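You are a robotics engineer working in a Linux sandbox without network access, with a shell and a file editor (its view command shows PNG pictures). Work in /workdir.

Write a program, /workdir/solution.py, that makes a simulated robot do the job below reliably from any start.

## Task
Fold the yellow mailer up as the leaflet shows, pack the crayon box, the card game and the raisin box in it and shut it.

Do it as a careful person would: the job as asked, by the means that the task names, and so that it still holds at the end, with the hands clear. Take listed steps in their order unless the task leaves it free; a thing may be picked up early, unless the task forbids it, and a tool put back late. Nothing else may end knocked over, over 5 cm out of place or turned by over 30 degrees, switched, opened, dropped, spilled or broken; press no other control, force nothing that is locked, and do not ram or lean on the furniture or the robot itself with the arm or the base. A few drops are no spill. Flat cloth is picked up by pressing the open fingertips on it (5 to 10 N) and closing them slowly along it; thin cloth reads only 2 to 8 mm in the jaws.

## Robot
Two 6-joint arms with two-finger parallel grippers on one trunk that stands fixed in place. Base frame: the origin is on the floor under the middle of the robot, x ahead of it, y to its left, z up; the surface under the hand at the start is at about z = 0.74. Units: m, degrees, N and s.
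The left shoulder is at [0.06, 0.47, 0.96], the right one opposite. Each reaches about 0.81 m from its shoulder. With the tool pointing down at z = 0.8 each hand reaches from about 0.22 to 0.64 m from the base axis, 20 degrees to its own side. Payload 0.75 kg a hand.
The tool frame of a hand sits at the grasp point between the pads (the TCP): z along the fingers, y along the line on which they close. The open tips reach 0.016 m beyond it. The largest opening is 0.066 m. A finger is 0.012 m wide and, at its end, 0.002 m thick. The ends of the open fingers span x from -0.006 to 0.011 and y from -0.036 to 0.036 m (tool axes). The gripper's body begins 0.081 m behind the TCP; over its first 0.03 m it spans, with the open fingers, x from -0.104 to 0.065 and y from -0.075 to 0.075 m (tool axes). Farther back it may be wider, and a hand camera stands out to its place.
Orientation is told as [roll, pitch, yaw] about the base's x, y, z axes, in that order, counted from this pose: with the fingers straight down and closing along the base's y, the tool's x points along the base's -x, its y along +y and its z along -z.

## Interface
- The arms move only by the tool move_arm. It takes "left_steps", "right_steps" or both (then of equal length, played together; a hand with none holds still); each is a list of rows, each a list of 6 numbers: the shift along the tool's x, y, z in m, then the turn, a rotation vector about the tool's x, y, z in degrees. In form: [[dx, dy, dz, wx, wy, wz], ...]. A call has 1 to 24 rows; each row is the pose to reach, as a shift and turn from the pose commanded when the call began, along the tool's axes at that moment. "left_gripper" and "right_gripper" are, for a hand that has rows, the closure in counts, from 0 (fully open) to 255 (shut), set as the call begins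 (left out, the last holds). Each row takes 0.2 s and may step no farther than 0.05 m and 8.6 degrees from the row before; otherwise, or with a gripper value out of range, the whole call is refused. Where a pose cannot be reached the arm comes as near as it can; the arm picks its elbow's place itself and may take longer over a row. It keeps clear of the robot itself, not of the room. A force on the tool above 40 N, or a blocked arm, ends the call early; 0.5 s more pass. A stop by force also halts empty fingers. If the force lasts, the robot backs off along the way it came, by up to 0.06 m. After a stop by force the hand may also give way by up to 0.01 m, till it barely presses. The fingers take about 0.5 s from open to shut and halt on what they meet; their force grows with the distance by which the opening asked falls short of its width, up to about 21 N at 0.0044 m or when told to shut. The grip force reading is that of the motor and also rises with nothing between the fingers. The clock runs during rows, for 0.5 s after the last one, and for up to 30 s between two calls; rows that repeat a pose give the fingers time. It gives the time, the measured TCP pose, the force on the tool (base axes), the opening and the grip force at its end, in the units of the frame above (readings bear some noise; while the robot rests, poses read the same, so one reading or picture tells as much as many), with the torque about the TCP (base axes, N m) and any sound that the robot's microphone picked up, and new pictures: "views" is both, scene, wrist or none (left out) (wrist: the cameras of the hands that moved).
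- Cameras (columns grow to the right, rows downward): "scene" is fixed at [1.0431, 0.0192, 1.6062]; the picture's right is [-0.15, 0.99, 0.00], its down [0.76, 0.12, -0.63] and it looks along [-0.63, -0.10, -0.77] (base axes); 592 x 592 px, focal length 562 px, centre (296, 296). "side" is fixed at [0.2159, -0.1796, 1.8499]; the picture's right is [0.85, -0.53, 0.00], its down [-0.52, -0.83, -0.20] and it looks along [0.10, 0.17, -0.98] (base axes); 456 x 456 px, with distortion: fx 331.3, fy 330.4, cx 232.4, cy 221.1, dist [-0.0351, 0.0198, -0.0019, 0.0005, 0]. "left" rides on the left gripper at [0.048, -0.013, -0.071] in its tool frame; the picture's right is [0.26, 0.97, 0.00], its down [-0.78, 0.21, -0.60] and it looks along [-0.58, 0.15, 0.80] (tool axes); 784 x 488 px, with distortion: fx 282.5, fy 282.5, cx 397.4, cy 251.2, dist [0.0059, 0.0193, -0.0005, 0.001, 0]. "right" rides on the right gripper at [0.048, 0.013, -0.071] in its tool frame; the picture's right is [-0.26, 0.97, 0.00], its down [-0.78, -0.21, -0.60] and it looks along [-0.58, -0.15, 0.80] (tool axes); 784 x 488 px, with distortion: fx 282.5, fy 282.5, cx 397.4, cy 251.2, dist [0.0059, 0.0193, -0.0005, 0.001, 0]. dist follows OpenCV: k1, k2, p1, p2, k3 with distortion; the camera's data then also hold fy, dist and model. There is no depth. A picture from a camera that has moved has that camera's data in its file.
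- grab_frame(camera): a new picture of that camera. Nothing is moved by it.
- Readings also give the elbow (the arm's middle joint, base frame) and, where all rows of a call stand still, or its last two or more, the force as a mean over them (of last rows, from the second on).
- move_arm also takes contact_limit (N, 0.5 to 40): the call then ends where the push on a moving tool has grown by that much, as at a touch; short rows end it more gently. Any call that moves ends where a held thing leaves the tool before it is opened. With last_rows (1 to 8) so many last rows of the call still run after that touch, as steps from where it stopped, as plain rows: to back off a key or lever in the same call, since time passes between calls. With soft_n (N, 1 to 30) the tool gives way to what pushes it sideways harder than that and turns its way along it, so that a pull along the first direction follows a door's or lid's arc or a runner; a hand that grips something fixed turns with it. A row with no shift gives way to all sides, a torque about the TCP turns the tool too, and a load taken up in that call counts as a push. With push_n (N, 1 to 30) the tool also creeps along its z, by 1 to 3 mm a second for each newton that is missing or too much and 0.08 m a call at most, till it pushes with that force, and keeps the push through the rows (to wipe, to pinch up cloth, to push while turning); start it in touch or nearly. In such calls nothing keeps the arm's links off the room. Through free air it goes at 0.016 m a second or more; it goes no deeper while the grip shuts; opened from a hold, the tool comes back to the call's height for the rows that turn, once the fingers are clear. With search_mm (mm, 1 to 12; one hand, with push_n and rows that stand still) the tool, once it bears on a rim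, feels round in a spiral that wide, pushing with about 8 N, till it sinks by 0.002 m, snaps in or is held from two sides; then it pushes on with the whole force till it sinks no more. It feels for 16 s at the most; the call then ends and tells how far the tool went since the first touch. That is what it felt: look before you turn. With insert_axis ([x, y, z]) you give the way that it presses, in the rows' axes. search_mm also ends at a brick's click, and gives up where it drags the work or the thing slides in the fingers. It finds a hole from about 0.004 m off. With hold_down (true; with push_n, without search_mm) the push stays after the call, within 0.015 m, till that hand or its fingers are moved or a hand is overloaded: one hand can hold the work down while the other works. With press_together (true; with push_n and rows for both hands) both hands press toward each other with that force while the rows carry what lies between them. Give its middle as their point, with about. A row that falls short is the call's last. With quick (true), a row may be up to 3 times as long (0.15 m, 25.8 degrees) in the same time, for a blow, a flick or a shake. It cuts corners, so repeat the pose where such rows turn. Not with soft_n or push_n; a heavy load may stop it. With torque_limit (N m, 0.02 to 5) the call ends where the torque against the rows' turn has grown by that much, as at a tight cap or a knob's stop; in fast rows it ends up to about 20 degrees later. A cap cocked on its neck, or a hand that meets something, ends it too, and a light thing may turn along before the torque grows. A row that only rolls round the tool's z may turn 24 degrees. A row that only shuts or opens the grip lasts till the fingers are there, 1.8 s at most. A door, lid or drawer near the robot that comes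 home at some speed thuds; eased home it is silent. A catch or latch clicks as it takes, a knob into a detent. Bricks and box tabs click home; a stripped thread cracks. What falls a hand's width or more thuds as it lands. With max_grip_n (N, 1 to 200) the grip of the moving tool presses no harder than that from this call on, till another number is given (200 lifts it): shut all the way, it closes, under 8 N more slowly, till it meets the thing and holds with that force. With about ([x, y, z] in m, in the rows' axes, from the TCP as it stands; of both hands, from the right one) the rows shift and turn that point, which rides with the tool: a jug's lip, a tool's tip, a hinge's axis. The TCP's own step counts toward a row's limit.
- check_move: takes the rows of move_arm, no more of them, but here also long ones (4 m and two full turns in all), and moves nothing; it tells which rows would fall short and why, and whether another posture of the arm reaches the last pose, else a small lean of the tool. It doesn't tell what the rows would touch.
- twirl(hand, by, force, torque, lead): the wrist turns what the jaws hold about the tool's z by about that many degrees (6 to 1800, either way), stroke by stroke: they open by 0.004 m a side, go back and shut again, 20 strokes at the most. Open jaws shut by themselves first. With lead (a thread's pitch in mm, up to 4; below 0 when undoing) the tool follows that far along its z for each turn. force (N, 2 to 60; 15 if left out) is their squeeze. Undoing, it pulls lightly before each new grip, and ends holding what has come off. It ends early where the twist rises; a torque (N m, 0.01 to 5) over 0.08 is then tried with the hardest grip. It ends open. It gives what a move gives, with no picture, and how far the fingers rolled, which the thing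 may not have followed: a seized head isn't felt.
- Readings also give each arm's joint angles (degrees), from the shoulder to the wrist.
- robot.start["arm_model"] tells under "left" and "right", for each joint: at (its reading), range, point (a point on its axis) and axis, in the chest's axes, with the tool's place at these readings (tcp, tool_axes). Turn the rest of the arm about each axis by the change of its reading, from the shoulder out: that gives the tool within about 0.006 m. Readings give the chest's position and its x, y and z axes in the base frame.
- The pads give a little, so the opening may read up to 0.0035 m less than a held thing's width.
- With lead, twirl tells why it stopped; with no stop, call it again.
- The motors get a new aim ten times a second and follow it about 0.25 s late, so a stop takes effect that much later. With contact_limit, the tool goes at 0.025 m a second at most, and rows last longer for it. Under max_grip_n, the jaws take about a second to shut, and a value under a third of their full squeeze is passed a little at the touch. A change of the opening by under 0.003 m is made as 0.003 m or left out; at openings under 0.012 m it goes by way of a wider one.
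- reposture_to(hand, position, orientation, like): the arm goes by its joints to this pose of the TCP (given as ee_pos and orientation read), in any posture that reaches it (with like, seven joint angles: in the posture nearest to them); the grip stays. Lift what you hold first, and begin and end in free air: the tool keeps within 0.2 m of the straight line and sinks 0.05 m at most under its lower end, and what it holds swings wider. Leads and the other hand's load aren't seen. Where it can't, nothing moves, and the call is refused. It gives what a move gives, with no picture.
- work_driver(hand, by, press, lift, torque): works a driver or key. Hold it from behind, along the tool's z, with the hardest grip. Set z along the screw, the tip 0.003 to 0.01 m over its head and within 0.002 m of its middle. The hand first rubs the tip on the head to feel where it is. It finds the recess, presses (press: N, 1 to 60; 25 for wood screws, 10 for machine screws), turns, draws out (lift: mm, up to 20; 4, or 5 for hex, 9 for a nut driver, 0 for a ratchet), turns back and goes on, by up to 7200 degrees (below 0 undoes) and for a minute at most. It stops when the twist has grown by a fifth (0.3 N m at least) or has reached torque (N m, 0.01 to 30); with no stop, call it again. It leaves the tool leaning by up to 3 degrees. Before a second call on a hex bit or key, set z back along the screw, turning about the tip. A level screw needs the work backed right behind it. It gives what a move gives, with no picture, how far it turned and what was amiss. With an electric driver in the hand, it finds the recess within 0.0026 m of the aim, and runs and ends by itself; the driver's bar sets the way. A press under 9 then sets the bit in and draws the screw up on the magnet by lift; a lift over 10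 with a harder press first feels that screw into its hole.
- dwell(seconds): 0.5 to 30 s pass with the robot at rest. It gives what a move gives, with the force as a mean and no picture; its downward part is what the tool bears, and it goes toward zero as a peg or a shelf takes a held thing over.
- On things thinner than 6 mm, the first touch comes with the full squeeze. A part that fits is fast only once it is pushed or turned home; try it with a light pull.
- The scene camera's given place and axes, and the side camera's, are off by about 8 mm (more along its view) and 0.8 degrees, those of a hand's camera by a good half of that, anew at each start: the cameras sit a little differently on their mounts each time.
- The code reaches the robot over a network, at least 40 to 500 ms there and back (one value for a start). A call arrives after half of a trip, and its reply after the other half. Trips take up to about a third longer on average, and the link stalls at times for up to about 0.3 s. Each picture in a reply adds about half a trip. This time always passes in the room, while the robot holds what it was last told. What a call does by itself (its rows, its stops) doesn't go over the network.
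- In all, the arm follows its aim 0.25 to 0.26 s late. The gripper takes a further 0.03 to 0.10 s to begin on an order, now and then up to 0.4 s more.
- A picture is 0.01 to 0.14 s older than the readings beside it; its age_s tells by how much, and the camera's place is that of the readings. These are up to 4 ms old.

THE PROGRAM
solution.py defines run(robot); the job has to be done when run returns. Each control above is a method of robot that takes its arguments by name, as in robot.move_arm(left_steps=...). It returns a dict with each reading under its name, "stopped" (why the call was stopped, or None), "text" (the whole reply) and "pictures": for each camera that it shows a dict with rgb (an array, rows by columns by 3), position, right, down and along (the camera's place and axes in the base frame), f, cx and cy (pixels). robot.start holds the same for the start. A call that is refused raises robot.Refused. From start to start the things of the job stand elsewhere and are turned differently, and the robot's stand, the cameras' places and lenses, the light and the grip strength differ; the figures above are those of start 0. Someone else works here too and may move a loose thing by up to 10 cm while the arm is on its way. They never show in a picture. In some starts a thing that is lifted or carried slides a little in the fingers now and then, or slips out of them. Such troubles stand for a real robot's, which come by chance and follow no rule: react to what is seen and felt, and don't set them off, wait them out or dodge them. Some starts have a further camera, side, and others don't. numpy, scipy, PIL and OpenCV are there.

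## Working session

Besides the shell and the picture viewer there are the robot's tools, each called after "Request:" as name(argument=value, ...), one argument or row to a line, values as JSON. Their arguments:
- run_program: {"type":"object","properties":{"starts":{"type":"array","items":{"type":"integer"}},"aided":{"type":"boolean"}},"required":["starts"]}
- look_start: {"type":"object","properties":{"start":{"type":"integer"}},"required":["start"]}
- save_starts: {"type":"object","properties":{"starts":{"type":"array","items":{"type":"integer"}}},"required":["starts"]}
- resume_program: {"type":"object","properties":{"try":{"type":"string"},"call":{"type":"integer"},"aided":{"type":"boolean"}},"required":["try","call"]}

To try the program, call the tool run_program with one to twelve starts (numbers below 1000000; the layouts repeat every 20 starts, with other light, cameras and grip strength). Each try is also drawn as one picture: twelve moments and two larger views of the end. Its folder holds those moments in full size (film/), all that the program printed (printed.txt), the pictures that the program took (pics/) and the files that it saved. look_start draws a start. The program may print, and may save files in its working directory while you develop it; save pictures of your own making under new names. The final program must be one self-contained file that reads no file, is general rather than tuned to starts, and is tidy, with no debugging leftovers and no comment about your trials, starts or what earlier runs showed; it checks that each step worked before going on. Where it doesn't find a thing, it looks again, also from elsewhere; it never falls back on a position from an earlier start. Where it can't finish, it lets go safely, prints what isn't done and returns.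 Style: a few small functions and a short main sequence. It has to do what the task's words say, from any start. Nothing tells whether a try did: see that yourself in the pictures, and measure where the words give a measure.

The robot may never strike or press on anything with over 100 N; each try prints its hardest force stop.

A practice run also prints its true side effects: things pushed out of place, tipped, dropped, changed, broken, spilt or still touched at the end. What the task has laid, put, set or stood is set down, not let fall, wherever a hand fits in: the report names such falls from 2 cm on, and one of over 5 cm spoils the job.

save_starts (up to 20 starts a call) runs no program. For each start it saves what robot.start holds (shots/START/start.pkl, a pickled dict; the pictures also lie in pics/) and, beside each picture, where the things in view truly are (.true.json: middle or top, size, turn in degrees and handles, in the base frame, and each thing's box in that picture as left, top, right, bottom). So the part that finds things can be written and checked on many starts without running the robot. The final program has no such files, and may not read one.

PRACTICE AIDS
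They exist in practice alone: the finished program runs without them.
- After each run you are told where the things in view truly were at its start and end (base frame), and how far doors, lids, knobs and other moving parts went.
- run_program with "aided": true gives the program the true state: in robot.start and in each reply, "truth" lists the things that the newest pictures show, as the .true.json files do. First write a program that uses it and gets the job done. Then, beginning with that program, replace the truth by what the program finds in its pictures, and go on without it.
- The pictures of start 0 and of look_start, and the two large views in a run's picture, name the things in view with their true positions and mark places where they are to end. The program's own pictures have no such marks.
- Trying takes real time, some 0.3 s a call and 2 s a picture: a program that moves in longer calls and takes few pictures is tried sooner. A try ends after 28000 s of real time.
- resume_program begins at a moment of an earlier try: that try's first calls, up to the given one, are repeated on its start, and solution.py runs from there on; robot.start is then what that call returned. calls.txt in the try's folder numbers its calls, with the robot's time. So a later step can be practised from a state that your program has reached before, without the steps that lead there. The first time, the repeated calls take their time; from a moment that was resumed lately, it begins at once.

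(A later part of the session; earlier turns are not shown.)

```bash
cd /workdir/src; cat p3_vision.py p4_job.py
```

```text
# ---------------------------------------------------------------- seeing the mailer

CELL = 0.005
CELLS = np.stack(np.meshgrid(np.arange(-0.1, 0.9, CELL), np.arange(-0.7, 0.7, CELL), [TABLE + 0.003],
                             indexing='ij'), -1)[:, :, 0]
# Likely errors of a camera's mount (mm, degrees) and, for a hand's camera, of the arm's joints.
HAND_CAMERA_ERROR = np.array([4, 4, 4, 0.5, 0.5, 0.5, 0.5, 0.3, 0.3, 1.5, 1.5, 1.5])
FIXED_CAMERA_ERROR = np.array([8, 8, 12, 0.8, 0.8, 0.8])


def cell_of(points):
    index = np.round((np.asarray(points)[..., :2] - CELLS[0, 0, :2]) / CELL).astype(int)
    return tuple(np.moveaxis(np.clip(index, 0, np.array(CELLS.shape[:2]) - 1), -1, 0))


def grown(cells, margin):
    size = 2 * round(margin / CELL) + 1
    return cv2.dilate(cells.astype('f4'), cv2.getStructuringElement(cv2.MORPH_ELLIPSE, (size, size)))


def blank_cells(x, y, yaw):
    return panel_at((CELLS - [x, y, 0]) @ rot('z', yaw)) >= 0


def sample(image, pixels):
    return map_coordinates(image, [pixels[..., 1], pixels[..., 0]], order=1)


def is_card(yellow, light, limit=0.17):
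    return yellow > limit * (light + 30)


class View:
    """An undistorted picture with its camera."""

    def __init__(self, name, picture, joints, errors):
        self.name, self.joints = name, joints
        self.lens = np.array([[picture['f'], 0, picture['cx'] - 0.5],
                              [0, picture.get('fy', picture['f']), picture['cy'] - 0.5], [0, 0, 1]])
        rgb = cv2.undistort(np.ascontiguousarray(picture['rgb']), self.lens,
                            np.array(picture.get('dist', [0] * 5), float))
        self.rgb = cv2.GaussianBlur(rgb.astype('f4'), (0, 0), 0.7)
        self.yellow, self.light = self.rgb[..., :2].min(-1) - self.rgb[..., 2], self.rgb.sum(-1)
        U, _, V = np.linalg.svd(np.array([picture['right'], picture['down'], picture['along']]).T)
        self.told = pose(picture['position'], U @ V)
        self.correct(errors)

    def correct(self, errors):
        error = errors[self.name]
        self.camera = self.told @ pose(error[:3] / 1e3, from_rotvec(error[3:6]))
        if self.joints is not None:
            read, true = fk(self.name, self.joints), fk(self.name, self.joints + error[6:])
            self.camera = true @ inv(read) @ self.camera
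        self.eye, self.axes = self.camera[:3, 3], self.camera[:3, :3]

    def project(self, points):
        seen = (points - self.eye) @ self.axes @ self.lens.T
        return seen[..., :2] / np.maximum(seen[..., 2:], 1e-3)

    def rays(self, pixels):
        return np.c_[pixels, np.ones(len(pixels))] @ np.linalg.inv(self.lens).T @ self.axes.T

    def shows(self, points):
        pixels, corner = self.project(points), np.array(self.light.shape[::-1]) - 5
        ahead = (points - self.eye) @ self.axes[:, 2] > 0.03
        return ahead & (pixels > 5).all(-1) & (pixels < corner).all(-1)

    def evidence(self):
        """1 where the picture shows card, -1 where it plainly does not, 0 where it is too dark."""
        card = is_card(self.yellow, self.light)
        bare = ~card & (self.light > (0.75 * np.median(self.light[card]) if card.any() else 200))
        return card.astype('f4') - bare


def meets_card(view, frames, pixels):
    rays, met = view.rays(pixels), np.zeros(len(pixels), bool)
    for i, T in enumerate(frames.values()):
        eye, ray = apply(inv(T), view.eye), rays @ T[:3, :3]
        far = -eye[2] / (ray[:, 2] + 1e-12)
        met |= (far > 0) & (panel_at(eye + far[:, None] * ray) == i)
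    return met


def yellow_end(view, pixels, normals, reach):
    """How many pixels along these normals the yellow ends, and where such an end is found."""
    half = np.ceil(1.5 * reach.max(initial=0)) + 6
    along = np.arange(-half, half + 0.1, 0.5)
    lines = pixels[:, None] + along[None, :, None] * normals[:, None]
    yellow, light = sample(view.yellow, lines), sample(view.light, lines)
    along, fall, reach = along[7:-7], yellow[:, 5:-9] - yellow[:, 9:-5], reach[:, None]
    ends = (is_card(yellow, light)[:, :-14] & ~is_card(yellow, light, 0.12)[:, 14:]
            & (light[:, 14:] > 0.55 * light[:, :-14]) & (fall > 8) & (np.abs(along) < 1.5 * reach))
    best = along[np.argmax(fall * ends * np.exp(-0.5 * (along / reach)**2), 1)]
    weight = np.maximum(fall, 0)**2 * (np.abs(along - best[:, None]) < 1.6)
    return (weight * along).sum(1) / (weight.sum(1) + 1e-9), ends.any(1)


def outline_misses(view, frames, reach):
    """Points of the model's silhouette, their normals, misses (mm), pixels per mm and panels."""
    T = np.array(list(frames.values()))[EDGE_PANEL]
    points = np.einsum('nij,nj->ni', T[:, :3, :3], EDGE_POINT) + T[:, :3, 3]
    outward, up = np.einsum('nij,nj->ni', T[:, :3, :3], EDGE_OUTWARD), T[:, :3, 2]
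    normals = np.cross(np.cross(up, outward), points - view.eye)
    normals *= (np.sign((normals * outward).sum(1)) / np.linalg.norm(normals, axis=1))[:, None]
    points = points + up * HALF_CARD * np.sign((normals * up).sum(1))[:, None]
    pixels, across = view.project(points), normals @ view.axes[:, :2]
    across /= np.linalg.norm(across, axis=1)[:, None] + 1e-12
    scale = ((view.project(points + normals / 1e3) - pixels) * across).sum(1)
    i = np.flatnonzero(view.shows(points))
    for beyond in (0, reach / 2):
        i = i[~meets_card(view, frames, pixels[i] + (3 + beyond * scale[i, None]) * across[i])]
    miss, found = yellow_end(view, pixels[i], across[i], np.clip(reach * scale[i], 2.5, 28))
    i = i[found]
    return points[i], normals[i], miss[found] / scale[i], scale[i], EDGE_PANEL[i]


def fit_outline(views, box, spread, errors, tune=(), reaches=(12, 8, 5, 3, 3)):
    """Fits the entries of box named in spread, and the errors of the cameras named in tune."""
    box, keys = dict(box), list(spread)
    start, units = np.array([box[k] for k in keys]), [1e-3 if len(k) == 1 else 1 for k in keys]
    ends = np.cumsum([len(keys)] + [len(errors[camera]) for camera in tune])
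    slots = {camera: slice(*ends[i:i + 2]) for i, camera in enumerate(tune)}
    prior = np.concatenate([list(spread.values())] + [
        HAND_CAMERA_ERROR if camera in HANDS else FIXED_CAMERA_ERROR for camera in tune])**-2.0
    change = np.concatenate([np.zeros(len(keys))] + [errors[camera] for camera in tune])
    for reach in reaches:
        frames, hinges = panel_frames(box)
        normal, pull = np.diag(prior), -prior * change
        for view in views:
            view.correct(errors)
            points, normals, miss, scale, panel = outline_misses(view, frames, reach)
            of_box, of_camera = outline_slopes(view, frames, hinges, points, normals, panel)
            slopes = np.zeros((len(points), len(change)))
            slopes[:, :len(keys)] = np.transpose([of_box[k] for k in keys])
            if view.name in tune:
                slopes[:, slots[view.name]] = of_camera
            noise = (0.6 / scale)**2 + 0.36 + (reach / 6)**2
            weight = 0.2 / (noise + miss**2 / 2.25)
            shake = of_camera[:, :6]  # each picture has a small error of its own
            own = shake.T * weight @ shake + np.diag(np.repeat([0.4, 0.08], 3)**-2)
            weighted = slopes.T * weight
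            weighted -= weighted @ shake @ np.linalg.solve(own, shake.T * weight)
            normal, pull = normal + weighted @ slopes, pull + weighted @ miss
        change = change + np.linalg.solve(normal, pull)
        box.update(zip(keys, start + change[:len(keys)] * units))
        errors.update({camera: change[slot] for camera, slot in slots.items()})
    return box


def outline_slopes(view, frames, hinges, points, normals, panel):
    """How far silhouette points move (mm) per mm or degree of the mailer and of the camera."""
    def turned(axis, point):
        return (np.cross(axis, points - point) * normals).sum(1) * np.radians(1e3)

    of_box = {crease: turned(*hinges[crease]) * CARRIES[crease][panel] for crease in CREASES}
    of_box.update(zip('xyz', normals.T), yaw=turned([0, 0, 1], frames['base'][:3, 3]))
    pivots = [(axis, view.eye) for axis in view.axes.T]
    if view.joints is not None:
        _, joint_points, joint_axes = chain(view.name, view.joints)
        pivots += zip(joint_axes, joint_points)
    return of_box, -np.column_stack([normals @ view.axes] + [turned(*pivot) for pivot in pivots])


def match_silhouette(views, box, choices):
    """Of the choices for each entry of box, those whose silhouette covers the yellow best."""
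    maps, box, start = [view.evidence()[::2, ::2] for view in views], dict(box), box
    total = sum((evidence > 0).sum() for evidence in maps) + 1

    def score(key, value):
        frames, sum_ = panel_frames({**box, key: value})[0], 0
        corners = [apply(T, CORNERS[name]) for name, T in frames.items()]
        for view, evidence in zip(views, maps):
            shape = np.zeros(evidence.shape, 'u1')
            for outline in corners:
                cv2.fillPoly(shape, [np.clip(view.project(outline) * 4, -2e4, 2e4).astype('i4')],
                             1, shift=3)
            sum_ += evidence[shape > 0].sum()
        return sum_ / total - 0.008 * abs(value - start[key]) / np.ptp(choices[key])

    for key in list(choices) * 2:
        box[key] = max([box[key], *choices[key]], key=lambda value: score(key, value))
    return box


def votes_from_above(views, images):
    """The mean of what the pictures that have a say tell about each cell of the table."""
    votes = np.array([sample(image, view.project(CELLS)) * view.shows(CELLS)
                      for view, image in zip(views, images)])
    return (votes.sum(0) / np.maximum(np.abs(votes).sum(0), 1)).astype('f4')


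def find_blank(views):
    """Where the flat blank lies, or None."""
    votes, best = votes_from_above(views, [view.evidence() for view in views]), (0.3, None)
    offsets = np.moveaxis(np.mgrid[-62:63, -62:63], 0, -1) * CELL
    for yaw in range(-270, 90, 4):
        shape = (panel_at(offsets @ rot('z', yaw)[:2, :2]) >= 0).astype('f4')
        pattern = (2 * shape - grown(shape, 0.02)) / shape.sum()
        score = cv2.filter2D(votes, -1, pattern, borderType=cv2.BORDER_CONSTANT)
        if score.max() > best[0]:
            best = score.max(), flat_blank(*CELLS.reshape(-1, 3)[score.argmax(), :2], yaw)
    return best[1]


def find_leaflet(views):
    """The cells that the leaflet covers, told by its being as bright in blue as the card in red."""
    images = []
    for view in views:
        card = is_card(view.yellow, view.light)
        red = np.median(view.rgb[card][:, 0]) if card.any() else 255
        pale = view.rgb.min(-1) / red
        images.append((pale > 0.9) * 1.0 - ((pale > 0.45) & (pale < 0.8) & ~card))
    white = ((votes_from_above(views, images) > 0.3) & (CELLS[..., 0] > 0.45)).astype('u1')
    white = cv2.morphologyEx(white, cv2.MORPH_CLOSE, np.ones((3, 3)))
    cells = np.zeros_like(white)
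    for outline in cv2.findContours(white, cv2.RETR_EXTERNAL, cv2.CHAIN_APPROX_SIMPLE)[0]:
        if cv2.contourArea(outline) * CELL**2 > 0.012:
            cv2.fillConvexPoly(cells, cv2.convexHull(outline), 1)
    return cells > 0


# ---------------------------------------------------------------- seeing the cartons

Carton = namedtuple('Carton', 'size hue channels')
CARTONS = {'crayon box': Carton((0.092, 0.050, 0.017), 122, (1, 0)),
           'card game': Carton((0.085, 0.054, 0.018), 218, (2, 0)),
           'raisin box': Carton((0.062, 0.044, 0.018), 357, (0, 1))}
LABEL = (0.92, 0.84)  # the part of a top that its label covers


def carton_cells(name, place):
    half = np.array(CARTONS[name].size[:2]) / 2
    return (np.abs(apply(inv(place), CELLS)[..., :2]) < half).all(-1)


def coloured_spots(view, hue, height):
    """The points at this height where the picture shows a small patch of this hue."""
    hsv = cv2.cvtColor(view.rgb, cv2.COLOR_RGB2HSV)
    tinted = ((np.abs(wrap(hsv[..., 0] - hue)) < 22) & (hsv[..., 1] > 0.33)
              & (hsv[..., 1] * hsv[..., 2] > 13)).astype('u1')
    tinted, spots = cv2.morphologyEx(tinted, cv2.MORPH_CLOSE, np.ones((5, 5))), []
    outlines = cv2.findContours(tinted, cv2.RETR_EXTERNAL, cv2.CHAIN_APPROX_NONE)[0]
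    for outline in sorted(outlines, key=len, reverse=True)[:12]:
        rays = view.rays(outline[:, 0])
        points = view.eye + rays * (height - view.eye[2]) / np.minimum(rays[:, 2:], -1e-3)
        spot = (points.min(0) + points.max(0)) / 2
        if (0.15 < spot[0] < 0.75 and abs(spot[1]) < 0.65 and 0.02 < np.ptp(points, 0).max() < 0.16
                and all(np.linalg.norm(spot - other) > 0.03 for other in spots)):
            spots.append(spot)
    return spots


def fit_label(view, name, spot):
    """How well the edge of a carton's label shows near a point of its top, and its place."""
    size, _, channels = CARTONS[name]
    pixels = view.project(spot + np.moveaxis(np.mgrid[-190:191, -190:191, :1], 0, -1)[:, :, 0] / 2e3)
    strong, weak = (np.log(sample(view.rgb[..., channel], pixels) + 10) for channel in channels)
    slope = np.stack(np.gradient(cv2.GaussianBlur(strong - 1.3 * weak, (0, 0), 1.5)), -1) @ [1, 1j]
    slope /= np.abs(slope) + 0.005
    a, b = np.multiply(size[:2], LABEL) * 1e3
    along = np.linspace(-0.85, 0.85, 10)
    edge = np.outer([1, -1], np.r_[a + 1j * b * along, a * along + 1j * b]).ravel()
    normals, best = np.repeat([1, 1j, -1, -1j], 10), (0, 0j, 0)
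    for reach, step, turns in ((72, 4, range(0, 180, 3)), (5, 1, np.arange(-3, 3.1, 0.5))):
        middles = best[1] + np.mgrid[-reach:reach + 1:step, -reach:reach + 1:step].T.reshape(-1, 2) @ [1, 1j]
        for yaw in best[2] + np.array(turns):
            turn = complex(*unit(yaw))
            at = middles[:, None] + edge * turn + 190.5 * (1 + 1j)
            scores = (slope[at.real.astype(int), at.imag.astype(int)] / (normals * turn)).real.mean(1)
            best = max(best, (scores.max(), middles[scores.argmax()], yaw), key=lambda fit: fit[0])
    score, middle, yaw = best
    return score, pose(spot + [middle.real / 2e3, middle.imag / 2e3, -size[2]], rot('z', yaw))


def find_carton(views, name, floor):
    """The place of a carton (the middle of its underside, x along its length), or None."""
    size, hue, _ = CARTONS[name]
    spots = [(view, spot) for view in views for spot in coloured_spots(view, hue, floor + size[2])]
    best = 0.6, None
    for view, spot in sorted(spots, key=lambda pair: np.linalg.norm(pair[0].eye - pair[1])):
        if best[0] < 0.75:
            best = max(best, fit_label(view, name, spot), key=lambda fit: fit[0])
    return best[1]


# ---------------------------------------------------------------- the robot at the table

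# Posts to look from: x, y, z, heading, lean and roll.
LOOKOUT = (0.28, -0.24, 1.0, 90, 40, -15)
SURVEY = [LOOKOUT, (0.42, -0.14, 0.84, 110, 40, 0), (0.30, -0.14, 0.84, 30, 10, -100),
          (0.42, -0.17, 0.85, 120, 45, 90), (0.30, -0.15, 0.84, 85, 30, 90),
          (0.29, -0.15, 0.87, 10, 20, -20), (0.36, -0.14, 0.84, 60, 5, 130),
          (0.33, -0.2, 0.92, 80, 25, 75), LOOKOUT]
SEARCH = [(0.38, -0.38, 1.0, 0, 0, 0), (0.40, -0.24, 1.0, 0, 0, 0), (0.36, -0.30, 1.0, 90, 0, 180),
          (0.48, -0.42, 0.95, 0, 15, 0)]


class Hand:
    """One hand at work on the mailer."""

    def __init__(self, job, name):
        self.job, self.arms, self.name = job, job.arms, name
        self.mirror = np.array([-SIDE[name], 1, 1])
        self.bearing = 0

    @property
    def other(self):
        return self.job.hands[OTHER[self.name]]

    def at(self):
        return self.arms.at(self.name)

    def goal(self):
        return self.arms.goal(self.name)

    def opening(self):
        return self.arms.opening(self.name)

    def folds(self, **angles):
        return {crease_of(self.name, crease): angle for crease, angle in angles.items()}

    def angle(self, crease):
        return self.job.box[crease_of(self.name, crease)]

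    def panel(self, on='base', **angles):
        frames = panel_frames({**self.job.box, **self.folds(**angles)})[0]
        return frames[crease_of(self.name, on)] @ pose([0, 0, -HALF_CARD])

    def local(self, point):
        return apply(inv(self.panel()), point) * self.mirror * 1e3

    def spot(self, p, on, **angles):
        """Where a point of the flat blank comes to when its panel is folded."""
        return self.local(apply(self.panel(on, **angles), self.mirror * p / 1e3))

    def tip(self, p, lean=0, tilt=0, turn=0, finger=0, head=0, on='base', **angles):
        """The pose with a fingertip at p on a panel; lean is to the side and tilt to the front."""
        m = self.mirror[0]
        R = rot('z', head) @ rot('x', tilt) @ rot('y', lean) @ rot('z', turn) @ ACROSS
        T = pose(self.mirror * p / 1e3, np.diag(self.mirror) @ R @ np.diag([1, m, 1]))
        return self.panel(on, **angles) @ T @ pose(-FINGERTIP - [0, m * finger / 1e3, 0])

    def post(self, x, y, z, heading, lean, roll):
        m = self.mirror[0]
        return pose([x, m * y + self.job.site[1], z], aim(m * heading, lean, m * roll))

    def move(self, way, push=(0, 0, 0), grip=None, **options):
        """Moves with this push, which the other hand answers if it holds the mailer."""
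        force = self.panel()[:3, :3] @ (self.mirror * push)
        ways, pushes, other = {self.name: way}, {self.name: force}, self.other
        if other.bearing and not options.get('free'):
            ways[other.name], pushes[other.name] = other.goal(), (*-force[:2], -other.bearing)
        return self.arms.move(ways, None if grip is None else {self.name: grip}, pushes, **options)

    def fly(self, way, grip=None, **options):
        return self.arms.fly({self.name: way}, grip=None if grip is None else {self.name: grip},
                             **options)

    def jaws(self, opening, **options):
        self.arms.jaws(self.name, opening, **options)

    def gate(self, T):
        """A pose beside the mailer from which T is reached straight, where the wrist can turn."""
        u, _, z = self.local(T[:3, 3])
        back = shoulder(self.name) - T[:3, 3]
        return pose([*back[:2] / abs(back[1]) * max(0, 190 - u) / 1e3, max(0, 125 - z) / 1e3]) @ T

    def approach(self, T, grip):
        self.fly(self.gate(T), grip, max_grip_n=200)
        self.move(T, free=True)

    def pinch(self, what):
        self.jaws(0)
        if not 0.8 < self.opening() < 4.5:
            raise Mishap(f'the fingers missed {what}')

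    def bear(self, force):
        self.move(self.at(), (0, 0, -force))
        self.bearing = force

    def withdraw(self):
        """Lets go and draws the hand out of the mailer's way."""
        self.bearing, T = 0, self.at()
        rise = max(0, TABLE + 0.125 - T[2, 3])
        out = T @ pose([0, 0, -rise / 2])
        up = raised(out, rise + T[2, 3] - out[2, 3])
        if np.allclose(self.gate(up), T):
            return
        if 0.8 < self.opening() < 12:
            self.move(T, grip=self.opening() + 15, rest=2)
        self.move([T, out, up, self.gate(up)], step=20)


class Job:
    """The robot, and what it knows of the things on the table."""

    def __init__(self, robot):
        self.arms = Arms(robot)
        self.hands = {name: Hand(self, name) for name in HANDS}
        self.fixed = [camera for camera in robot.start['pictures'] if camera not in HANDS]
        self.errors = {camera: np.zeros(12 if camera in HANDS else 6)
                       for camera in (*HANDS, *self.fixed)}
        self.box, self.leaflet, self.views = None, None, []
        self.site = np.array([0.30, 0, -90])  # where the blank is worked on: x, y and yaw
        self.cartons, self.packed, self.locked = {}, {}, set()

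    @property
    def floor(self):
        return self.box['z'] - HALF_CARD

    @property
    def place(self):
        return np.array([self.box['x'], self.box['y'], self.box['yaw']])

    def views_in(self, reply):
        return [View(camera, picture, self.arms.joints(camera) if camera in HANDS else None,
                     self.errors) for camera, picture in reply['pictures'].items()]

    def views_from(self, post):
        ways = {name: hand.post(*post) for name, hand in self.hands.items() if not hand.bearing}
        return self.views_in(self.arms.fly(ways, views='wrist'))

    def fixed_views(self):
        return [view for camera in self.fixed
                for view in self.views_in(self.arms.call('grab_frame', camera=camera))]

    def survey(self):
        """Learns the errors of the arms and cameras by looking at the flat blank from all sides."""
        for _ in range(3):
            views = [view for post in SURVEY for view in self.views_from(post)]
            first, last = find_blank(views[:2]), find_blank(views[-2:])
            if not (first and last) or np.hypot(first['x'] - last['x'], first['y'] - last['y']) < 0.012:
                break
        self.views = views + self.fixed_views()
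        box = find_blank(self.views)
        if box is None:
            raise Failure('the mailer is nowhere to be seen')
        self.box = fit_outline(self.views, box, dict(x=20, y=20, z=2, yaw=5), self.errors,
                               list(self.errors), (30, 20, 12, 8, 5, 3, 3))
        for hand, arm in self.arms.arm.items():
            arm.offset = self.errors[hand][6:]
        self.leaflet = find_leaflet(self.views)

    def look(self, expected=None):
        """Finds the mailer again and measures the creases that are expected to have changed."""
        expected, shifts = expected or {}, np.arange(-20, 21)
        self.views = self.views_from(LOOKOUT) + self.fixed_views()
        choices = {'x': self.box['x'] + 0.005 * shifts, 'y': self.box['y'] + 0.005 * shifts,
                   'yaw': self.box['yaw'] + 2 * shifts, **dict.fromkeys(expected, 50 + 4 * shifts)}
        box = match_silhouette(self.views, {**self.box, **expected}, choices)
        spread = {crease: 2 for crease in ('front', 'back') if box[crease] > 20}
        spread.update(dict.fromkeys(expected, 10), x=10, y=10, yaw=4)
        self.box = fit_outline(self.views, box, spread, self.errors)

    def withdraw(self):
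        for hand in sorted(self.hands.values(), key=lambda hand: hand.bearing) * 2:
            with suppress(Mishap):
                hand.withdraw()

    def attempt(self, what, action, done, expected=None, tries=3):
        """Does a step, looks at the outcome and repeats the step until it has worked."""
        for _ in range(tries):
            if done():
                return
            try:
                action()
            except Mishap as mishap:
                print(f'{what}: {mishap}')
            self.withdraw()
            self.look(expected)
        if not done():
            raise Failure(f'{what} did not work')
```

```bash
cd /workdir/src; cat p5_move.py p6_fold.py
```

```text
# ---------------------------------------------------------------- moving cartons

HAND_CORNERS = np.array([(x, s * y, z) for xs, y, z in (
    ((-6, 11), 36, 16), ((-18, 18), 45, -14), ((-27, 27), 57, -55), ((-35, 35), 75, -81),
    ((-35, 35), 75, -111), ((-104, -70), 23, -81), ((-104,), 23, -125), ((65,), 25, -64),
    ((-35, 35), 35, -235)) for x in xs for s in (-1, 0, 1)]) / 1e3
PACKING_GRIPS = [(0, 17, 0), (180, 17, 0)]
OTHER_GRIPS = [(flip, tilt, lean) for lean in (0, 12, -12) for tilt in (5, 17, 30, 42)
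               for flip in (0, 180)]


def gripping(place, grip):
    """The hand's pose round a carton, its jaws on the long sides."""
    flip, tilt, lean = grip
    R = rot('z', flip - 90) @ rot('y', lean) @ rot('x', tilt) @ ACROSS
    return place @ pose([0, 0, 0.007 + 0.0004 * abs(lean)], R) @ pose([-0.0025, 0, -0.016])


def heights_around(job, name):
    """How high all but this carton stands over each cell of the table."""
    heights = np.cumsum(job.leaflet, 0) * CELL * 1.2
    heights[CELLS[..., 0] < 0.175] = 0.095
    for panel, T in panel_frames(job.box)[0].items():
        corners = apply(T, CORNERS[panel])
        outline = np.column_stack(cell_of(corners)[::-1])
        heights = np.maximum(heights, cv2.fillPoly(0 * heights, [outline], corners[:, 2].max() - TABLE))
    for other, place in job.cartons.items():
        heights = np.maximum(heights, 0.018 * carton_cells(other, place) * (other != name))
    return job.floor + grown(heights, 0.01)


def usable_grips(hand, place, grips, heights):
    """Those of the grips for which the arm has reach and the hand has room at this place."""
    def usable(T):
        corners = apply(T, HAND_CORNERS)
        return ((corners[:, 2] > heights[cell_of(corners)]).all()
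                and all(within_limits(ik(hand.name, raised(T, dz)), 8) for dz in (-0.015, 0.08)))

    return [grip for grip in grips if usable(gripping(place, grip))]


def locate(job, name):
    """Finds a carton on the table, looking from further posts if need be."""
    place = find_carton(job.views, name, job.floor)
    for post in SEARCH:
        if place is None:
            place = find_carton(job.views_from(post) + job.fixed_views(), name, job.floor)
    if place is None:
        raise Failure(f'the {name} is nowhere to be seen')
    job.cartons[name] = place
    return job.hands['left' if place[1, 3] > job.site[1] else 'right']


def check_hold(hand, name):
    if abs(hand.opening() + 1 - CARTONS[name].size[1] * 1e3) > 3.5:
        raise Slip(f'the {name} is not in the fingers')


def pick_up(hand, name, grips):
    """Closes in on a carton by sight and lifts it; gives the grip that was used."""
    job = hand.job
    for height in (0.08, 0.03, 0):
        place = job.cartons[name]
        grips = usable_grips(hand, place, grips, heights_around(job, name))[:1]
        if not grips:
            raise Mishap(f'there is no room to grip the {name}')
        T = gripping(place, grips[0])
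        if height:
            reply = hand.fly(raised(T, height), 66, views='wrist')
            seen = find_carton(job.views_in(reply), name, job.floor)
            if seen is None or np.linalg.norm((seen - place)[:3, 3]) > height / 2:
                raise Mishap(f'the {name} is not where it was')
            job.cartons[name] = seen @ pose([0, 0, 0], rot('z', 180 * (seen[:, 0] @ place[:, 0] < 0)))
    hand.move([raised(T, 0.02), T], step=12)
    hand.jaws(0, rest=5, max_grip_n=8)
    hand.move(raised(T, 0.04), step=20)
    check_hold(hand, name)
    return grips[0]


def set_down(hand, name, T):
    check_hold(hand, name)
    hand.move([raised(T, 0.012), raised(T, -0.002)], step=12)
    hand.jaws(CARTONS[name].size[1] * 1e3 + 7, rest=3)
    hand.move(raised(T, 0.035), step=20)


def carry(hand, name, grips, deliver):
    """Picks a carton up and delivers it; if that is cut short, the carton is laid back."""
    grip = pick_up(hand, name, grips)
    try:
        deliver(grip)
    except Mishap:
        check_hold(hand, name)
        T = gripping(hand.job.cartons[name], grip)
        hand.withdraw()
        hand.fly(raised(T, 0.04))
        set_down(hand, name, T)
        raise


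def park(hand, name, keep_off):
    """Lays a carton down at the side, off these cells."""
    job = hand.job
    heights = heights_around(job, name)
    taken = grown((heights > job.floor + 0.001) | keep_off | work_cells(job), 0.02) > 0
    places = [pose([x, SIDE[hand.name] * y, job.floor], rot('z', yaw))
              for x in np.arange(0.27, 0.53, 0.025) for y in np.arange(0.28, 0.44, 0.025)
              for yaw in range(0, 360, 45)]
    places.sort(key=lambda place: np.abs((place - job.cartons[name]) * [0.03, 0, 0, 1]).sum())

    def deliver(grip):
        for place in places:
            if (not taken[carton_cells(name, place)].any() and usable_grips(hand, place, [grip], heights)
                    and usable_grips(hand, place, PACKING_GRIPS, grown(heights, 0.015))):
                hand.fly(raised(gripping(place, grip), 0.04))
                set_down(hand, name, gripping(place, grip))
                job.cartons[name] = place
                return
        raise Mishap(f'there is no free place for the {name}')

    carry(hand, name, PACKING_GRIPS + OTHER_GRIPS, deliver)


def clear_away(job, cells):
    """Parks the cartons that lie on these cells."""
    for name in CARTONS:
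        def is_clear():
            seen = find_carton(job.views, name, job.floor)
            if seen is not None:
                job.cartons[name] = seen
            return not cells[carton_cells(name, job.cartons[name])].any()

        job.attempt(f'clearing the {name} away', lambda: park(locate(job, name), name, cells), is_clear, tries=5)


def is_packed(job, name):
    base = panel_frames(job.box)[0]['base']
    for level in (0.003, 0.021, 0.039)[:len(job.packed) + 1]:
        place = find_carton(job.views, name, job.floor + level)
        if place is not None and (np.abs(apply(inv(base), place[:3, 3])[:2]) < (0.07, 0.04)).all():
            job.packed[name] = place
            job.cartons.pop(name, None)
            return True
    return False


def pack(job, name):
    """Lays a carton into the tray, on the side where the pile is lower."""
    hand = locate(job, name)
    if not usable_grips(hand, job.cartons[name], PACKING_GRIPS, heights_around(job, name)):
        park(hand, name, work_cells(job))

    def seat(u, v, z):
        return hand.panel() @ pose(hand.mirror * (u, v, z) / 1e3, rot('z', 90))

    def pile(u):
        cells = carton_cells(name, seat(u, 4, 0))
        return 3 + 18 * sum(cells[carton_cells(*packed)].any() for packed in job.packed.items())

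    def way(*points):
        return [gripping(seat(*point), PACKING_GRIPS[0]) for point in points]

    def deliver(_):
        u = min((33, -33), key=pile)
        hand.fly(way((215, -20, 45)))
        hand.move(way((170, -20, 85), (u, -15, 85), (u, 2, 75)), free=True)
        set_down(hand, name, *way((u, 4, pile(u))))
        hand.move(way((u, -5, 85), (190, -20, 110)))

    carry(hand, name, PACKING_GRIPS, deliver)


# ---------------------------------------------------------------- laying the blank out

def places_between(start, end, part=1.0, count=5):
    change = np.r_[end[:2] - start[:2], wrap(end[2] - start[2])]
    return start + np.linspace(0, part, count)[:, None] * change


def swept_cells(start, end):
    return grown(np.any([blank_cells(*place) for place in places_between(start, end, 1, 15)], 0), 0.015) > 0


def work_cells(job):
    """The cells that the mailer and the hands need during the folding."""
    u, v, _ = np.moveaxis((CELLS - [*job.site[:2], 0]) @ rot('z', job.site[2]), -1, 0)
    return (np.abs(u) < 0.265) & (v < 0.32)


def choose_site(job):
    """The place nearest to the middle at which the blank can be turned clear of the leaflet."""
    leaflet = CELLS[grown(job.leaflet, 0.005) > 0]

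    def cost(site):
        turning = places_between(np.r_[site[:2], job.box['yaw']], site)[4 - 4 * must_swivel(job, site):]
        overlap = max((panel_at((leaflet - [x, y, 0]) @ rot('z', yaw)) >= 0).sum() for x, y, yaw in turning)
        return overlap + (((site - job.site) / [0.015, 0.04, 6])**2).sum()

    sites = job.site + list(product((0, -0.01, -0.02), np.arange(-3, 4) * 0.02, range(-12, 13, 4)))
    return min(sites, key=cost)


def must_swivel(job, goal):
    return abs(wrap(goal[2] - job.box['yaw'])) > 30


def drag_tracks(job, goal, spots):
    """For each hand, the track of the spot of the blank by which it is best dragged toward goal."""
    turn = abs(wrap(goal[2] - job.box['yaw']))
    for part in np.array([1, 0.75, 0.5, 0.3]) * min(1, 55 / max(turn, 1)):
        way = places_between(job.place, goal, part)
        tracks = np.array([apply(pose([x, y, job.floor], rot('z', yaw)), spots) for x, y, yaw in way])
        x, y, cost = tracks[..., 0], tracks[..., 1], {}
        for hand in HANDS:
            far = np.linalg.norm((tracks - shoulder(hand))[..., :2], axis=-1)
            cost[hand] = ((x - 0.33)**2 + (y - 0.15 * SIDE[hand])**2
                          + ((far > 0.58) | (x < 0.255) | (x > 0.48))).max(0)
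        total = cost['left'][:, None] + cost['right'] + ((y[:, :, None] - y[:, None]).min(0) < 0.17)
        if total.min() < 1:
            return way[-1], dict(zip(HANDS, tracks.swapaxes(0, 1)[list(np.unravel_index(total.argmin(), total.shape))]))
    raise Mishap('the blank is out of reach')


def drag(job, goal, spots):
    """Drags the blank toward goal with a fingertip of each hand."""
    def pressing(hand, point):
        x, y, _ = point - shoulder(hand)
        return pose(point, aim(np.degrees(np.arctan2(y, x)), 15, -90 * SIDE[hand])) @ pose(-FINGERTIP)

    end, tracks = drag_tracks(job, goal, spots)
    ways = {hand: [pressing(hand, point) for point in track] for hand, track in tracks.items()}
    pulls = {hand: track[-1] - track[0] for hand, track in tracks.items()}
    job.arms.fly({hand: raised(way[0], 0.025) for hand, way in ways.items()},
                 grip=dict.fromkeys(HANDS, 0), max_grip_n=200)
    job.arms.move({hand: raised(way[0], -0.003) for hand, way in ways.items()}, step=12)
    job.arms.move({hand: [raised(T, -0.001) for T in way[1:]] for hand, way in ways.items()}, step=20,
                  push={hand: 1.5 * pull / (np.linalg.norm(pull) + 0.005) + [0, 0, -4]
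                        for hand, pull in pulls.items()})
    job.arms.move({hand: [job.arms.at(hand), raised(job.arms.at(hand), 0.03)] for hand in HANDS}, step=15)
    job.box.update(zip(('x', 'y', 'yaw'), end))


def slide(job, goal, spots, tolerance=(0.01, 3)):
    def arrived():
        return (np.linalg.norm((job.place - goal)[:2]) < tolerance[0]
                and abs(wrap(job.box['yaw'] - goal[2])) < tolerance[1])

    job.attempt('sliding the blank', lambda: drag(job, goal, spots), arrived, tries=8)


def lay_out(job):
    """Brings the blank to lie square in front of the robot, with the cartons out of the way."""
    job.survey()
    for name in CARTONS:
        locate(job, name)
    job.site = choose_site(job)
    inside = cv2.erode((COVER >= 0).astype('u1'), np.ones((35, 35)))
    spots = np.array([(u * 15 - 300, v * 15 - 300, 3) for v, u in np.argwhere(inside[::15, ::15])]) / 1e3
    if must_swivel(job, job.site):
        middle = np.r_[job.site[:2], job.box['yaw']]
        clear_away(job, swept_cells(job.place, middle))
        slide(job, middle, spots, (0.04, 20))
    clear_away(job, swept_cells(job.place, job.site))
    slide(job, job.site, spots)
    job.survey()
    clear_away(job, work_cells(job))


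# ---------------------------------------------------------------- folding the tray

# A crease springs back by about half of its fold, and by less once it has been held a while.
SETTING_TIME = 30
Flap = namedtuple('Flap', 'root out length')
BACK_EAR = Flap((94.8, 85), np.array([1, 0]), 52.2)
FRONT_MIDDLE = Flap((20, -56.5), np.array([0, -1]), 64.5)
FRONT_END = Flap((60, -56.5), np.array([0, -1]), 64.5)
INNER_WALL = Flap((166.7, 0), np.array([1, 0]), 66)


def hold_down(hand, u, v, lean, tilt, turn):
    T = hand.tip((u, v, 3), lean, tilt, turn)
    hand.approach(raised(T, 0.11), 0)
    hand.move([raised(T, dz) for dz in (0.02, 0.005, -0.0015)])
    hand.bear(11)


def hold_base(hand):
    hold_down(hand, 35, 20, 22, 0, 100)


def finger_at(hand, flap, r, z, lean, gap=60, side=0):
    """The open hand with its outer fingertip r out from a flap's crease and z up."""
    p = np.r_[flap.root + r * flap.out, z]
    return hand.tip(p, lean, 0, 180, -gap / 2) if flap.out[0] else hand.tip(p, side, lean, -90, gap / 2)


def touch_edge(hand, flap, lean):
    """Sets a fingertip on the table against a flap's edge; gives poses that follow the edge up."""
    hand.move(finger_at(hand, flap, flap.length + 7, 15, lean), free=True)
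    hand.move(finger_at(hand, flap, flap.length + 7, -1.5, lean), step=12)
    table = (hand.at() - hand.goal())[2, 3] * 1e3 - 1.5

    def arc(*angles, off=0):
        return [finger_at(hand, flap, *flap.length * unit(a) + [off, table], lean) for a in angles]

    hand.move(arc(0), -3.2 * np.r_[flap.out, 1], step=4)
    return arc


def pry(hand, flap, top=48, stiff=False):
    """Starts a flat flap by a finger's friction on its edge; a stiff one is loosened first."""
    inward = -np.r_[flap.out, 0]
    hand.approach(finger_at(hand, flap, flap.length + 7, 100, 18), 60)
    if stiff:
        arc = touch_edge(hand, flap, 7)
        hand.move(arc(5, 10, 14), 3.2 * inward, step=4)
        hand.move(arc(9, 3), 3.2 * inward, step=4)
        hand.move(arc(3, off=7), step=4)
    arc = touch_edge(hand, flap, 14 if stiff else 8)
    hand.move(arc(8, 16, 24), 3.2 * inward, step=4)
    hand.move(arc(*np.arange(top, 30, -12)[::-1]), 2 * inward, step=15)
    hand.move(arc(top, off=flap.length * (unit(top / 2) - unit(top))[0] + 14), step=15)


def swing(hand, flap, start, end, force, lean, over, gap=60, side=0):
    """Turns a started flap on, its edge lying on the leaning finger; gives the finger's poses."""
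    over = min(over, (flap.length * unit(start)[1] - 2) / unit(lean)[0])

    def under(a, gap=gap, side=side):
        r, z = flap.length * unit(a) - over * unit(max(90 - lean, a)) + 1.5 * unit(a - 90)
        return finger_at(hand, flap, r, z + 1.5, lean, gap, side)

    hand.approach(finger_at(hand, flap, flap.length + 8, 100, lean), 60)
    hand.move([finger_at(hand, flap, flap.length + r, z, lean) for r, z in ((8, 30), (4, 3))], step=20)
    hand.move(under(start, 60, 0), step=8)
    for part, jaws in zip(np.array_split(np.arange(end, start, -12)[::-1], 3),
                          ((60, 0), (gap, side), (gap, side))):
        c, s = unit(part[-1])
        hand.move([under(a, *jaws) for a in part], force * np.r_[-s * flap.out, c], jaws[0], step=12)
    return under


def start_back_ear(hand):
    hold_down(hand.other, 72, 0, 10, 0, 100)
    pry(hand, BACK_EAR)


def fold_back_ear(hand):
    hold_down(hand.other, 72, 0, 10, 0, 100)
    under = swing(hand, BACK_EAR, hand.angle('back_ear'), 166, 1.5, 25, 14)
    hand.arms.wait(3)
    hand.move([under(a) for a in range(154, 60, -12)], step=6)


def ear_grip(hand, p, wall, ear, slant, turn):
    return hand.tip((*p, 1.5), 90, 0, turn, 0, slant, 'back_ear', back=wall, back_ear=ear)


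def raise_back(hand):
    """Creases the back wall by its ear, so that the lid stays off the table."""
    def crank(*angles, slant=42):
        return [ear_grip(hand, (129, 86), a, min(78 + a / 3, 90), slant, 180) for a in angles]

    start = hand.angle('back')
    hold_down(hand.other, 140, -30, 12, 0, 160)
    hand.approach(raised(*crank(start, slant=25), 0.05), 40)
    hand.move(crank(start), step=15)
    hand.pinch('the back ear')
    hand.move(crank(*np.linspace(start, 90, 8)), (0, 0, -2), step=10)
    hand.arms.wait(SETTING_TIME)
    hand.move(crank(75, 60, 46), step=12)
    hand.jaws(30)
    hand.move(hand.at() @ pose([0, 0, -0.05]))


def start_front(hand):
    hold_base(hand.other)
    pry(hand, FRONT_MIDDLE, stiff=True)


def fold_front(hand):
    """Folds the front wall so far over that it stays upright."""
    def behind(a):
        r, z = 48 * unit(a) + 1.5 * unit(a - 90)
        return finger_at(hand, FRONT_END, r, z + 1.5, 15, 30, 20)

    hold_base(hand.other)
    swing(hand, FRONT_END, min(hand.angle('front'), 90), 138, 2.5, 15, 18, 30, 20)
    for a, force in ((141, 3), (145, 4), (150, 6), (155, 8), (160, 10)):
        hand.move(behind(a), force * np.r_[0, unit(a)[::-1]], step=2)
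    hand.arms.wait(SETTING_TIME)
    hand.move([behind(a) for a in range(160, 65, -12)], step=5)


def fold_front_ear(hand):
    """Twists a front ear in, holding it from above."""
    def grip(a, wall=88):
        return hand.tip((131, -100, 1.5), 0, 90, 90 + max(0, 5 - a), on='front_ear', front_ear=a, front=wall)

    start, wall = hand.angle('front_ear'), hand.angle('front')
    hold_base(hand.other)
    hand.approach(raised(grip(start, wall), 0.07), 40)
    hand.move([grip(a, wall) for a in np.linspace(start, max(start, 10), 4)], step=15)
    hand.pinch('the front ear')
    hand.move([grip(a) for a in np.linspace(max(start, 10), 155, 12)], turn=8)
    hand.arms.wait(SETTING_TIME)
    hand.move([grip(a) for a in np.linspace(155, 88, 5)], turn=8)
    hand.jaws(30)


def start_inner_wall(hand):
    hold_base(hand.other)
    pry(hand, INNER_WALL, 72)


def stand_back(hand):
    """Turns the back wall upright by its ear and keeps hold of it."""
    def grip(a, slant=53):
        return ear_grip(hand, (119, 99), a, 88, slant, 0)

    start = hand.angle('back')
    hand.approach(raised(grip(start, 35), 0.05), 40)
    hand.move(grip(start, 50), step=15)
    hand.pinch('the back ear')
    hand.move([grip(a) for a in np.linspace(start, 86, 5)], (0, 0, -3), step=10)
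    hand.bearing = 3


def tip_back(hand, angle):
    """Turns the back wall, which this hand holds, on by this angle."""
    axis, point = panel_frames(hand.job.box)[1]['back']
    hand.move(pose(point, from_rotvec(axis * angle)) @ pose(-point) @ hand.goal(), (0, 0, -3), turn=2)


def trim_back(hand):
    for _ in range(4):
        hand.job.look({'back': 87, **hand.other.folds(outer=50, top=48, inner=40)})
        if abs(hand.angle('back') - 87.5) < 1.5:
            return
        tip_back(hand, np.clip(87.5 - hand.angle('back'), -8, 8))


def crease_top(hand):
    """Raises the side wall and irons its narrow top over with the shut fingers."""
    def under(*points):
        return [hand.tip((u, -12, z), 32, 20, 180) for u, z in points]

    def over(u, z, lean=72):
        return hand.tip((u, -8, z), lean, 12, 180)

    hand.approach(*under((250, 60)), 0)
    hand.move(under((240, 13), (205, 13), (186, 16)), (-0.7, 0, 0), step=12)
    hand.move(under((172, 30), (157, 50)), (-1.2, 0, 0.5), step=8)
    hand.move(under((140, 65), (118, 77), (105, 81)), (-1.3, 0, 0), step=8)
    hand.move([over(98, 80, 50), over(90, 78, 65)], (-2, 0, -0.5), step=6, turn=3)
    hand.move(over(85, 74), (-3, 0, -3), step=4)
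    hand.move(over(81, 70), (-4, 0, -8), step=3)
    hand.move(over(76, 69), (-4, 0, -12), step=3)
    hand.arms.wait(SETTING_TIME)
    hand.move([over(84, 80), over(110, 84, 60), over(150, 80, 50), over(185, 85, 50)], step=8)


def wrap_side(hand):
    """Stands the side wall up with one finger and wraps it down over the ears with the other."""
    def at(u, z, lean, gap):
        return hand.tip((u, -12, z), lean, 12 + 8 * (lean < 30), 180, -gap / 2)

    hand.approach(at(200, 70, 50, 50), 50)
    hand.move(at(160, 40, 50, 50), step=15)
    hand.move([at(138, 42, 50, 50), at(119, 52, 50, 50), at(101, 55, 50, 50)], (-1.5, 0, 0), step=8)
    hand.move(at(101, 50, 32, 34), (-1.5, 0, -0.5), 34, step=4, turn=3)
    hand.move([at(101, 42, 22, 28), at(101, 36, 12, 28)], (-0.5, 0, -1), 28, turn=2)
    hand.move([at(101, 30, 0, 28), at(101, 22, 0, 28)], (0, 0, -1), turn=3, step=6)
    hand.move(at(99.5, 22, 0, 9), (0, 0, -2), 0, step=5)


def roll_side(hand):
    """Rolls a side wall over the ears until its two tabs click into the base."""
    job, keeper = hand.job, hand.other
    if job.locked:
        hold_down(keeper, 55, 0, 0, 20, 100)
    else:
        stand_back(keeper)
    job.look({'back': 87})
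    if hand.angle('top') < 30:
        crease_top(hand)
        hand.withdraw()
        job.look(hand.folds(outer=50, top=48, inner=40))
    if not job.locked:
        trim_back(keeper)
    clicks = job.arms.clicks
    wrap_side(hand)
    hand.jaws(0, rest=3, max_grip_n=4)
    hand.move(hand.tip((90.5, -12, 12), 0, 20, 180, 4.5), (0, 0, -6), step=2, rest=2)
    for angle in () if job.locked else (3, -6, -3):
        if job.arms.clicks < clicks + 2:
            tip_back(keeper, angle)
    if job.arms.clicks > clicks:
        job.locked.add(hand.name)
    hand.move([hand.tip((85, -12, z), 0, 20, 180, 10) for z in (20, 80)], grip=20, max_grip_n=200, step=15)
    hand.move(hand.tip((190, -30, 90), 0, 20, 180))


def crease(hand, name, action, least, expected, **others):
    """Repeats an action until the crease rests at the least angle or more."""
    hand.job.attempt(f'folding the {crease_of(hand.name, name)}', lambda: action(hand),
                     lambda: hand.angle(name) >= least, hand.folds(**{name: expected}, **others))


def fold_tray(job):
    left, right = job.hands.values()
    for hand in (left, right):
        crease(hand, 'back_ear', start_back_ear, 10, 21)
        crease(hand, 'back_ear', fold_back_ear, 80, 89)
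    crease(left if job.site[1] > 0 else right, 'back', raise_back, 25, 41)
    slide(job, job.site + [0.1, 0, 0], np.array([(-150, -10, 3), (150, -10, 3)]) / 1e3)
    crease(right, 'front', start_front, 10, 20)
    job.attempt('folding the front', lambda: fold_front(right), lambda: job.box['front'] >= 86,
                {'front': 94, 'left front_ear': -42, 'right front_ear': -42})
    for hand in (right, left):
        crease(hand, 'front_ear', fold_front_ear, 75, 90)
        crease(hand, 'inner', start_inner_wall, 17, 28)
    for hand in (right, left):
        job.attempt(f'locking the {hand.name} wall', lambda: roll_side(hand), lambda: hand.name in job.locked,
                    hand.folds(back=90, outer=90, top=85, inner=95))


# ---------------------------------------------------------------- shutting the mailer

def crease_tuck(hand):
    """Rolls the tuck flap over, holding it from the side."""
    def grip(a, off=0):
        return hand.tip((55, 250, 1.5), 90, 0, 0, 0, 25, 'tuck', tuck=a, lid=0) @ pose([0, 0, -off])

    start = hand.angle('tuck')
    hand.approach(grip(start, 0.08), 30)
    hand.move(grip(start), step=20)
    hand.pinch('the tuck flap')
    hand.move([grip(a) for a in np.linspace(start, 115, 10)], (0, 0, -1), turn=6)
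    hand.arms.wait(SETTING_TIME)
    hand.move([grip(a) for a in np.linspace(115, 60, 5)], turn=6)
    hand.jaws(16)
    hand.move(grip(60, 0.09))


def crease_wing(hand):
    """Pushes a wing of the lid over, while the other hand holds the tray by its front wall."""
    def behind(a, off=2, r=44, give=8):
        p = hand.spot((87 + r, 178, -off), 'wing', wing=a, lid=give * unit(a)[0])
        return hand.tip(p, 65, 0, 90, head=22 - 0.27 * a)

    keeper = hand.other
    way = [keeper.tip(p, 25, tilt, -90) for p, tilt in (
        ((170, -85, 110), 10), ((10, -75, 90), 15), ((-15, -57, 76), 15), ((-15, -57, 60), 10),
        ((-15, -57, 44), 2))]
    keeper.approach(way[0], 24)
    keeper.move(way[1:3], free=True)
    keeper.move(way[3:], step=12)
    keeper.pinch('the front wall')
    keeper.bear(6)
    hand.approach(behind(0, 0, 110, 0), 0)
    hand.move([behind(0, 18, 75, 0), behind(0, 12, 44, 0)], free=True)
    for part in np.array_split(np.linspace(0, 160, 13)[1:], 6):
        hand.move([behind(a) for a in part], 1.7 * np.r_[unit(-90 - part.mean()), 0], step=10)
    hand.arms.wait(SETTING_TIME)
    hand.move([behind(a, give=0) for a in np.linspace(160, 70, 7)], step=8)
    hand.move(behind(70, 70, 44, 0))
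    keeper.bearing = 0
    keeper.move(keeper.at(), grip=24, rest=2)
    keeper.move(way[-2::-1], step=20)


def shut_lid(hand):
    """Takes the lid's corner between the open fingers, steers the flap in and presses the lid home."""
    def fork(lid, tuck, tilt, off=0, gap=46):
        p = hand.spot((10, 272, -off), 'tuck', lid=lid, tuck=tuck)
        return hand.tip(p, 28, tilt, -90, gap / 2) @ pose([0.009, 0, 0])

    def press(lid, tilt):
        return hand.tip(hand.spot((10, 196, 0), 'lid', lid=lid), 28, tilt, -90, -23) @ pose([0.009, 0, 0])

    hand.approach(raised(fork(0, 55, 5), 0.04), 46)
    for T, push in ([(fork(*stage), (0, 0, -2.5)) for stage in ((0, 55, 2), (7, 68, -3), (10, 90, -9), (12, 110, -15))]
                    + [(fork(lid, 110, lid - 27), (0, 0.7, -1.8)) for lid in (30, 45, 55, 61)]
                    + [(press(66, 15), (0, -0.5, -1.5)), (press(78, 5), (0, 0, -3)),
                       (press(90, -5), (0, 0, -6)), (press(90, -5), (0, 0, -12))]):
        try:
            hand.move(T, push, step=8)
        except Slip:
            hand.move(T, push, step=8)


def close_up(job):
    left, right = job.hands.values()
    crease(right, 'tuck', crease_tuck, 42, 54, lid=0)
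    for hand in (right, left):
        crease(hand, 'wing', crease_wing, 86, 98, lid=0)
    crease(left, 'lid', shut_lid, 86, 90, tuck=90)


def run(robot):
    job = Job(robot)
    lay_out(job)
    fold_tray(job)
    for name in CARTONS:
        job.attempt(f'packing the {name}', lambda: pack(job, name), lambda: is_packed(job, name), tries=5)
    close_up(job)
```

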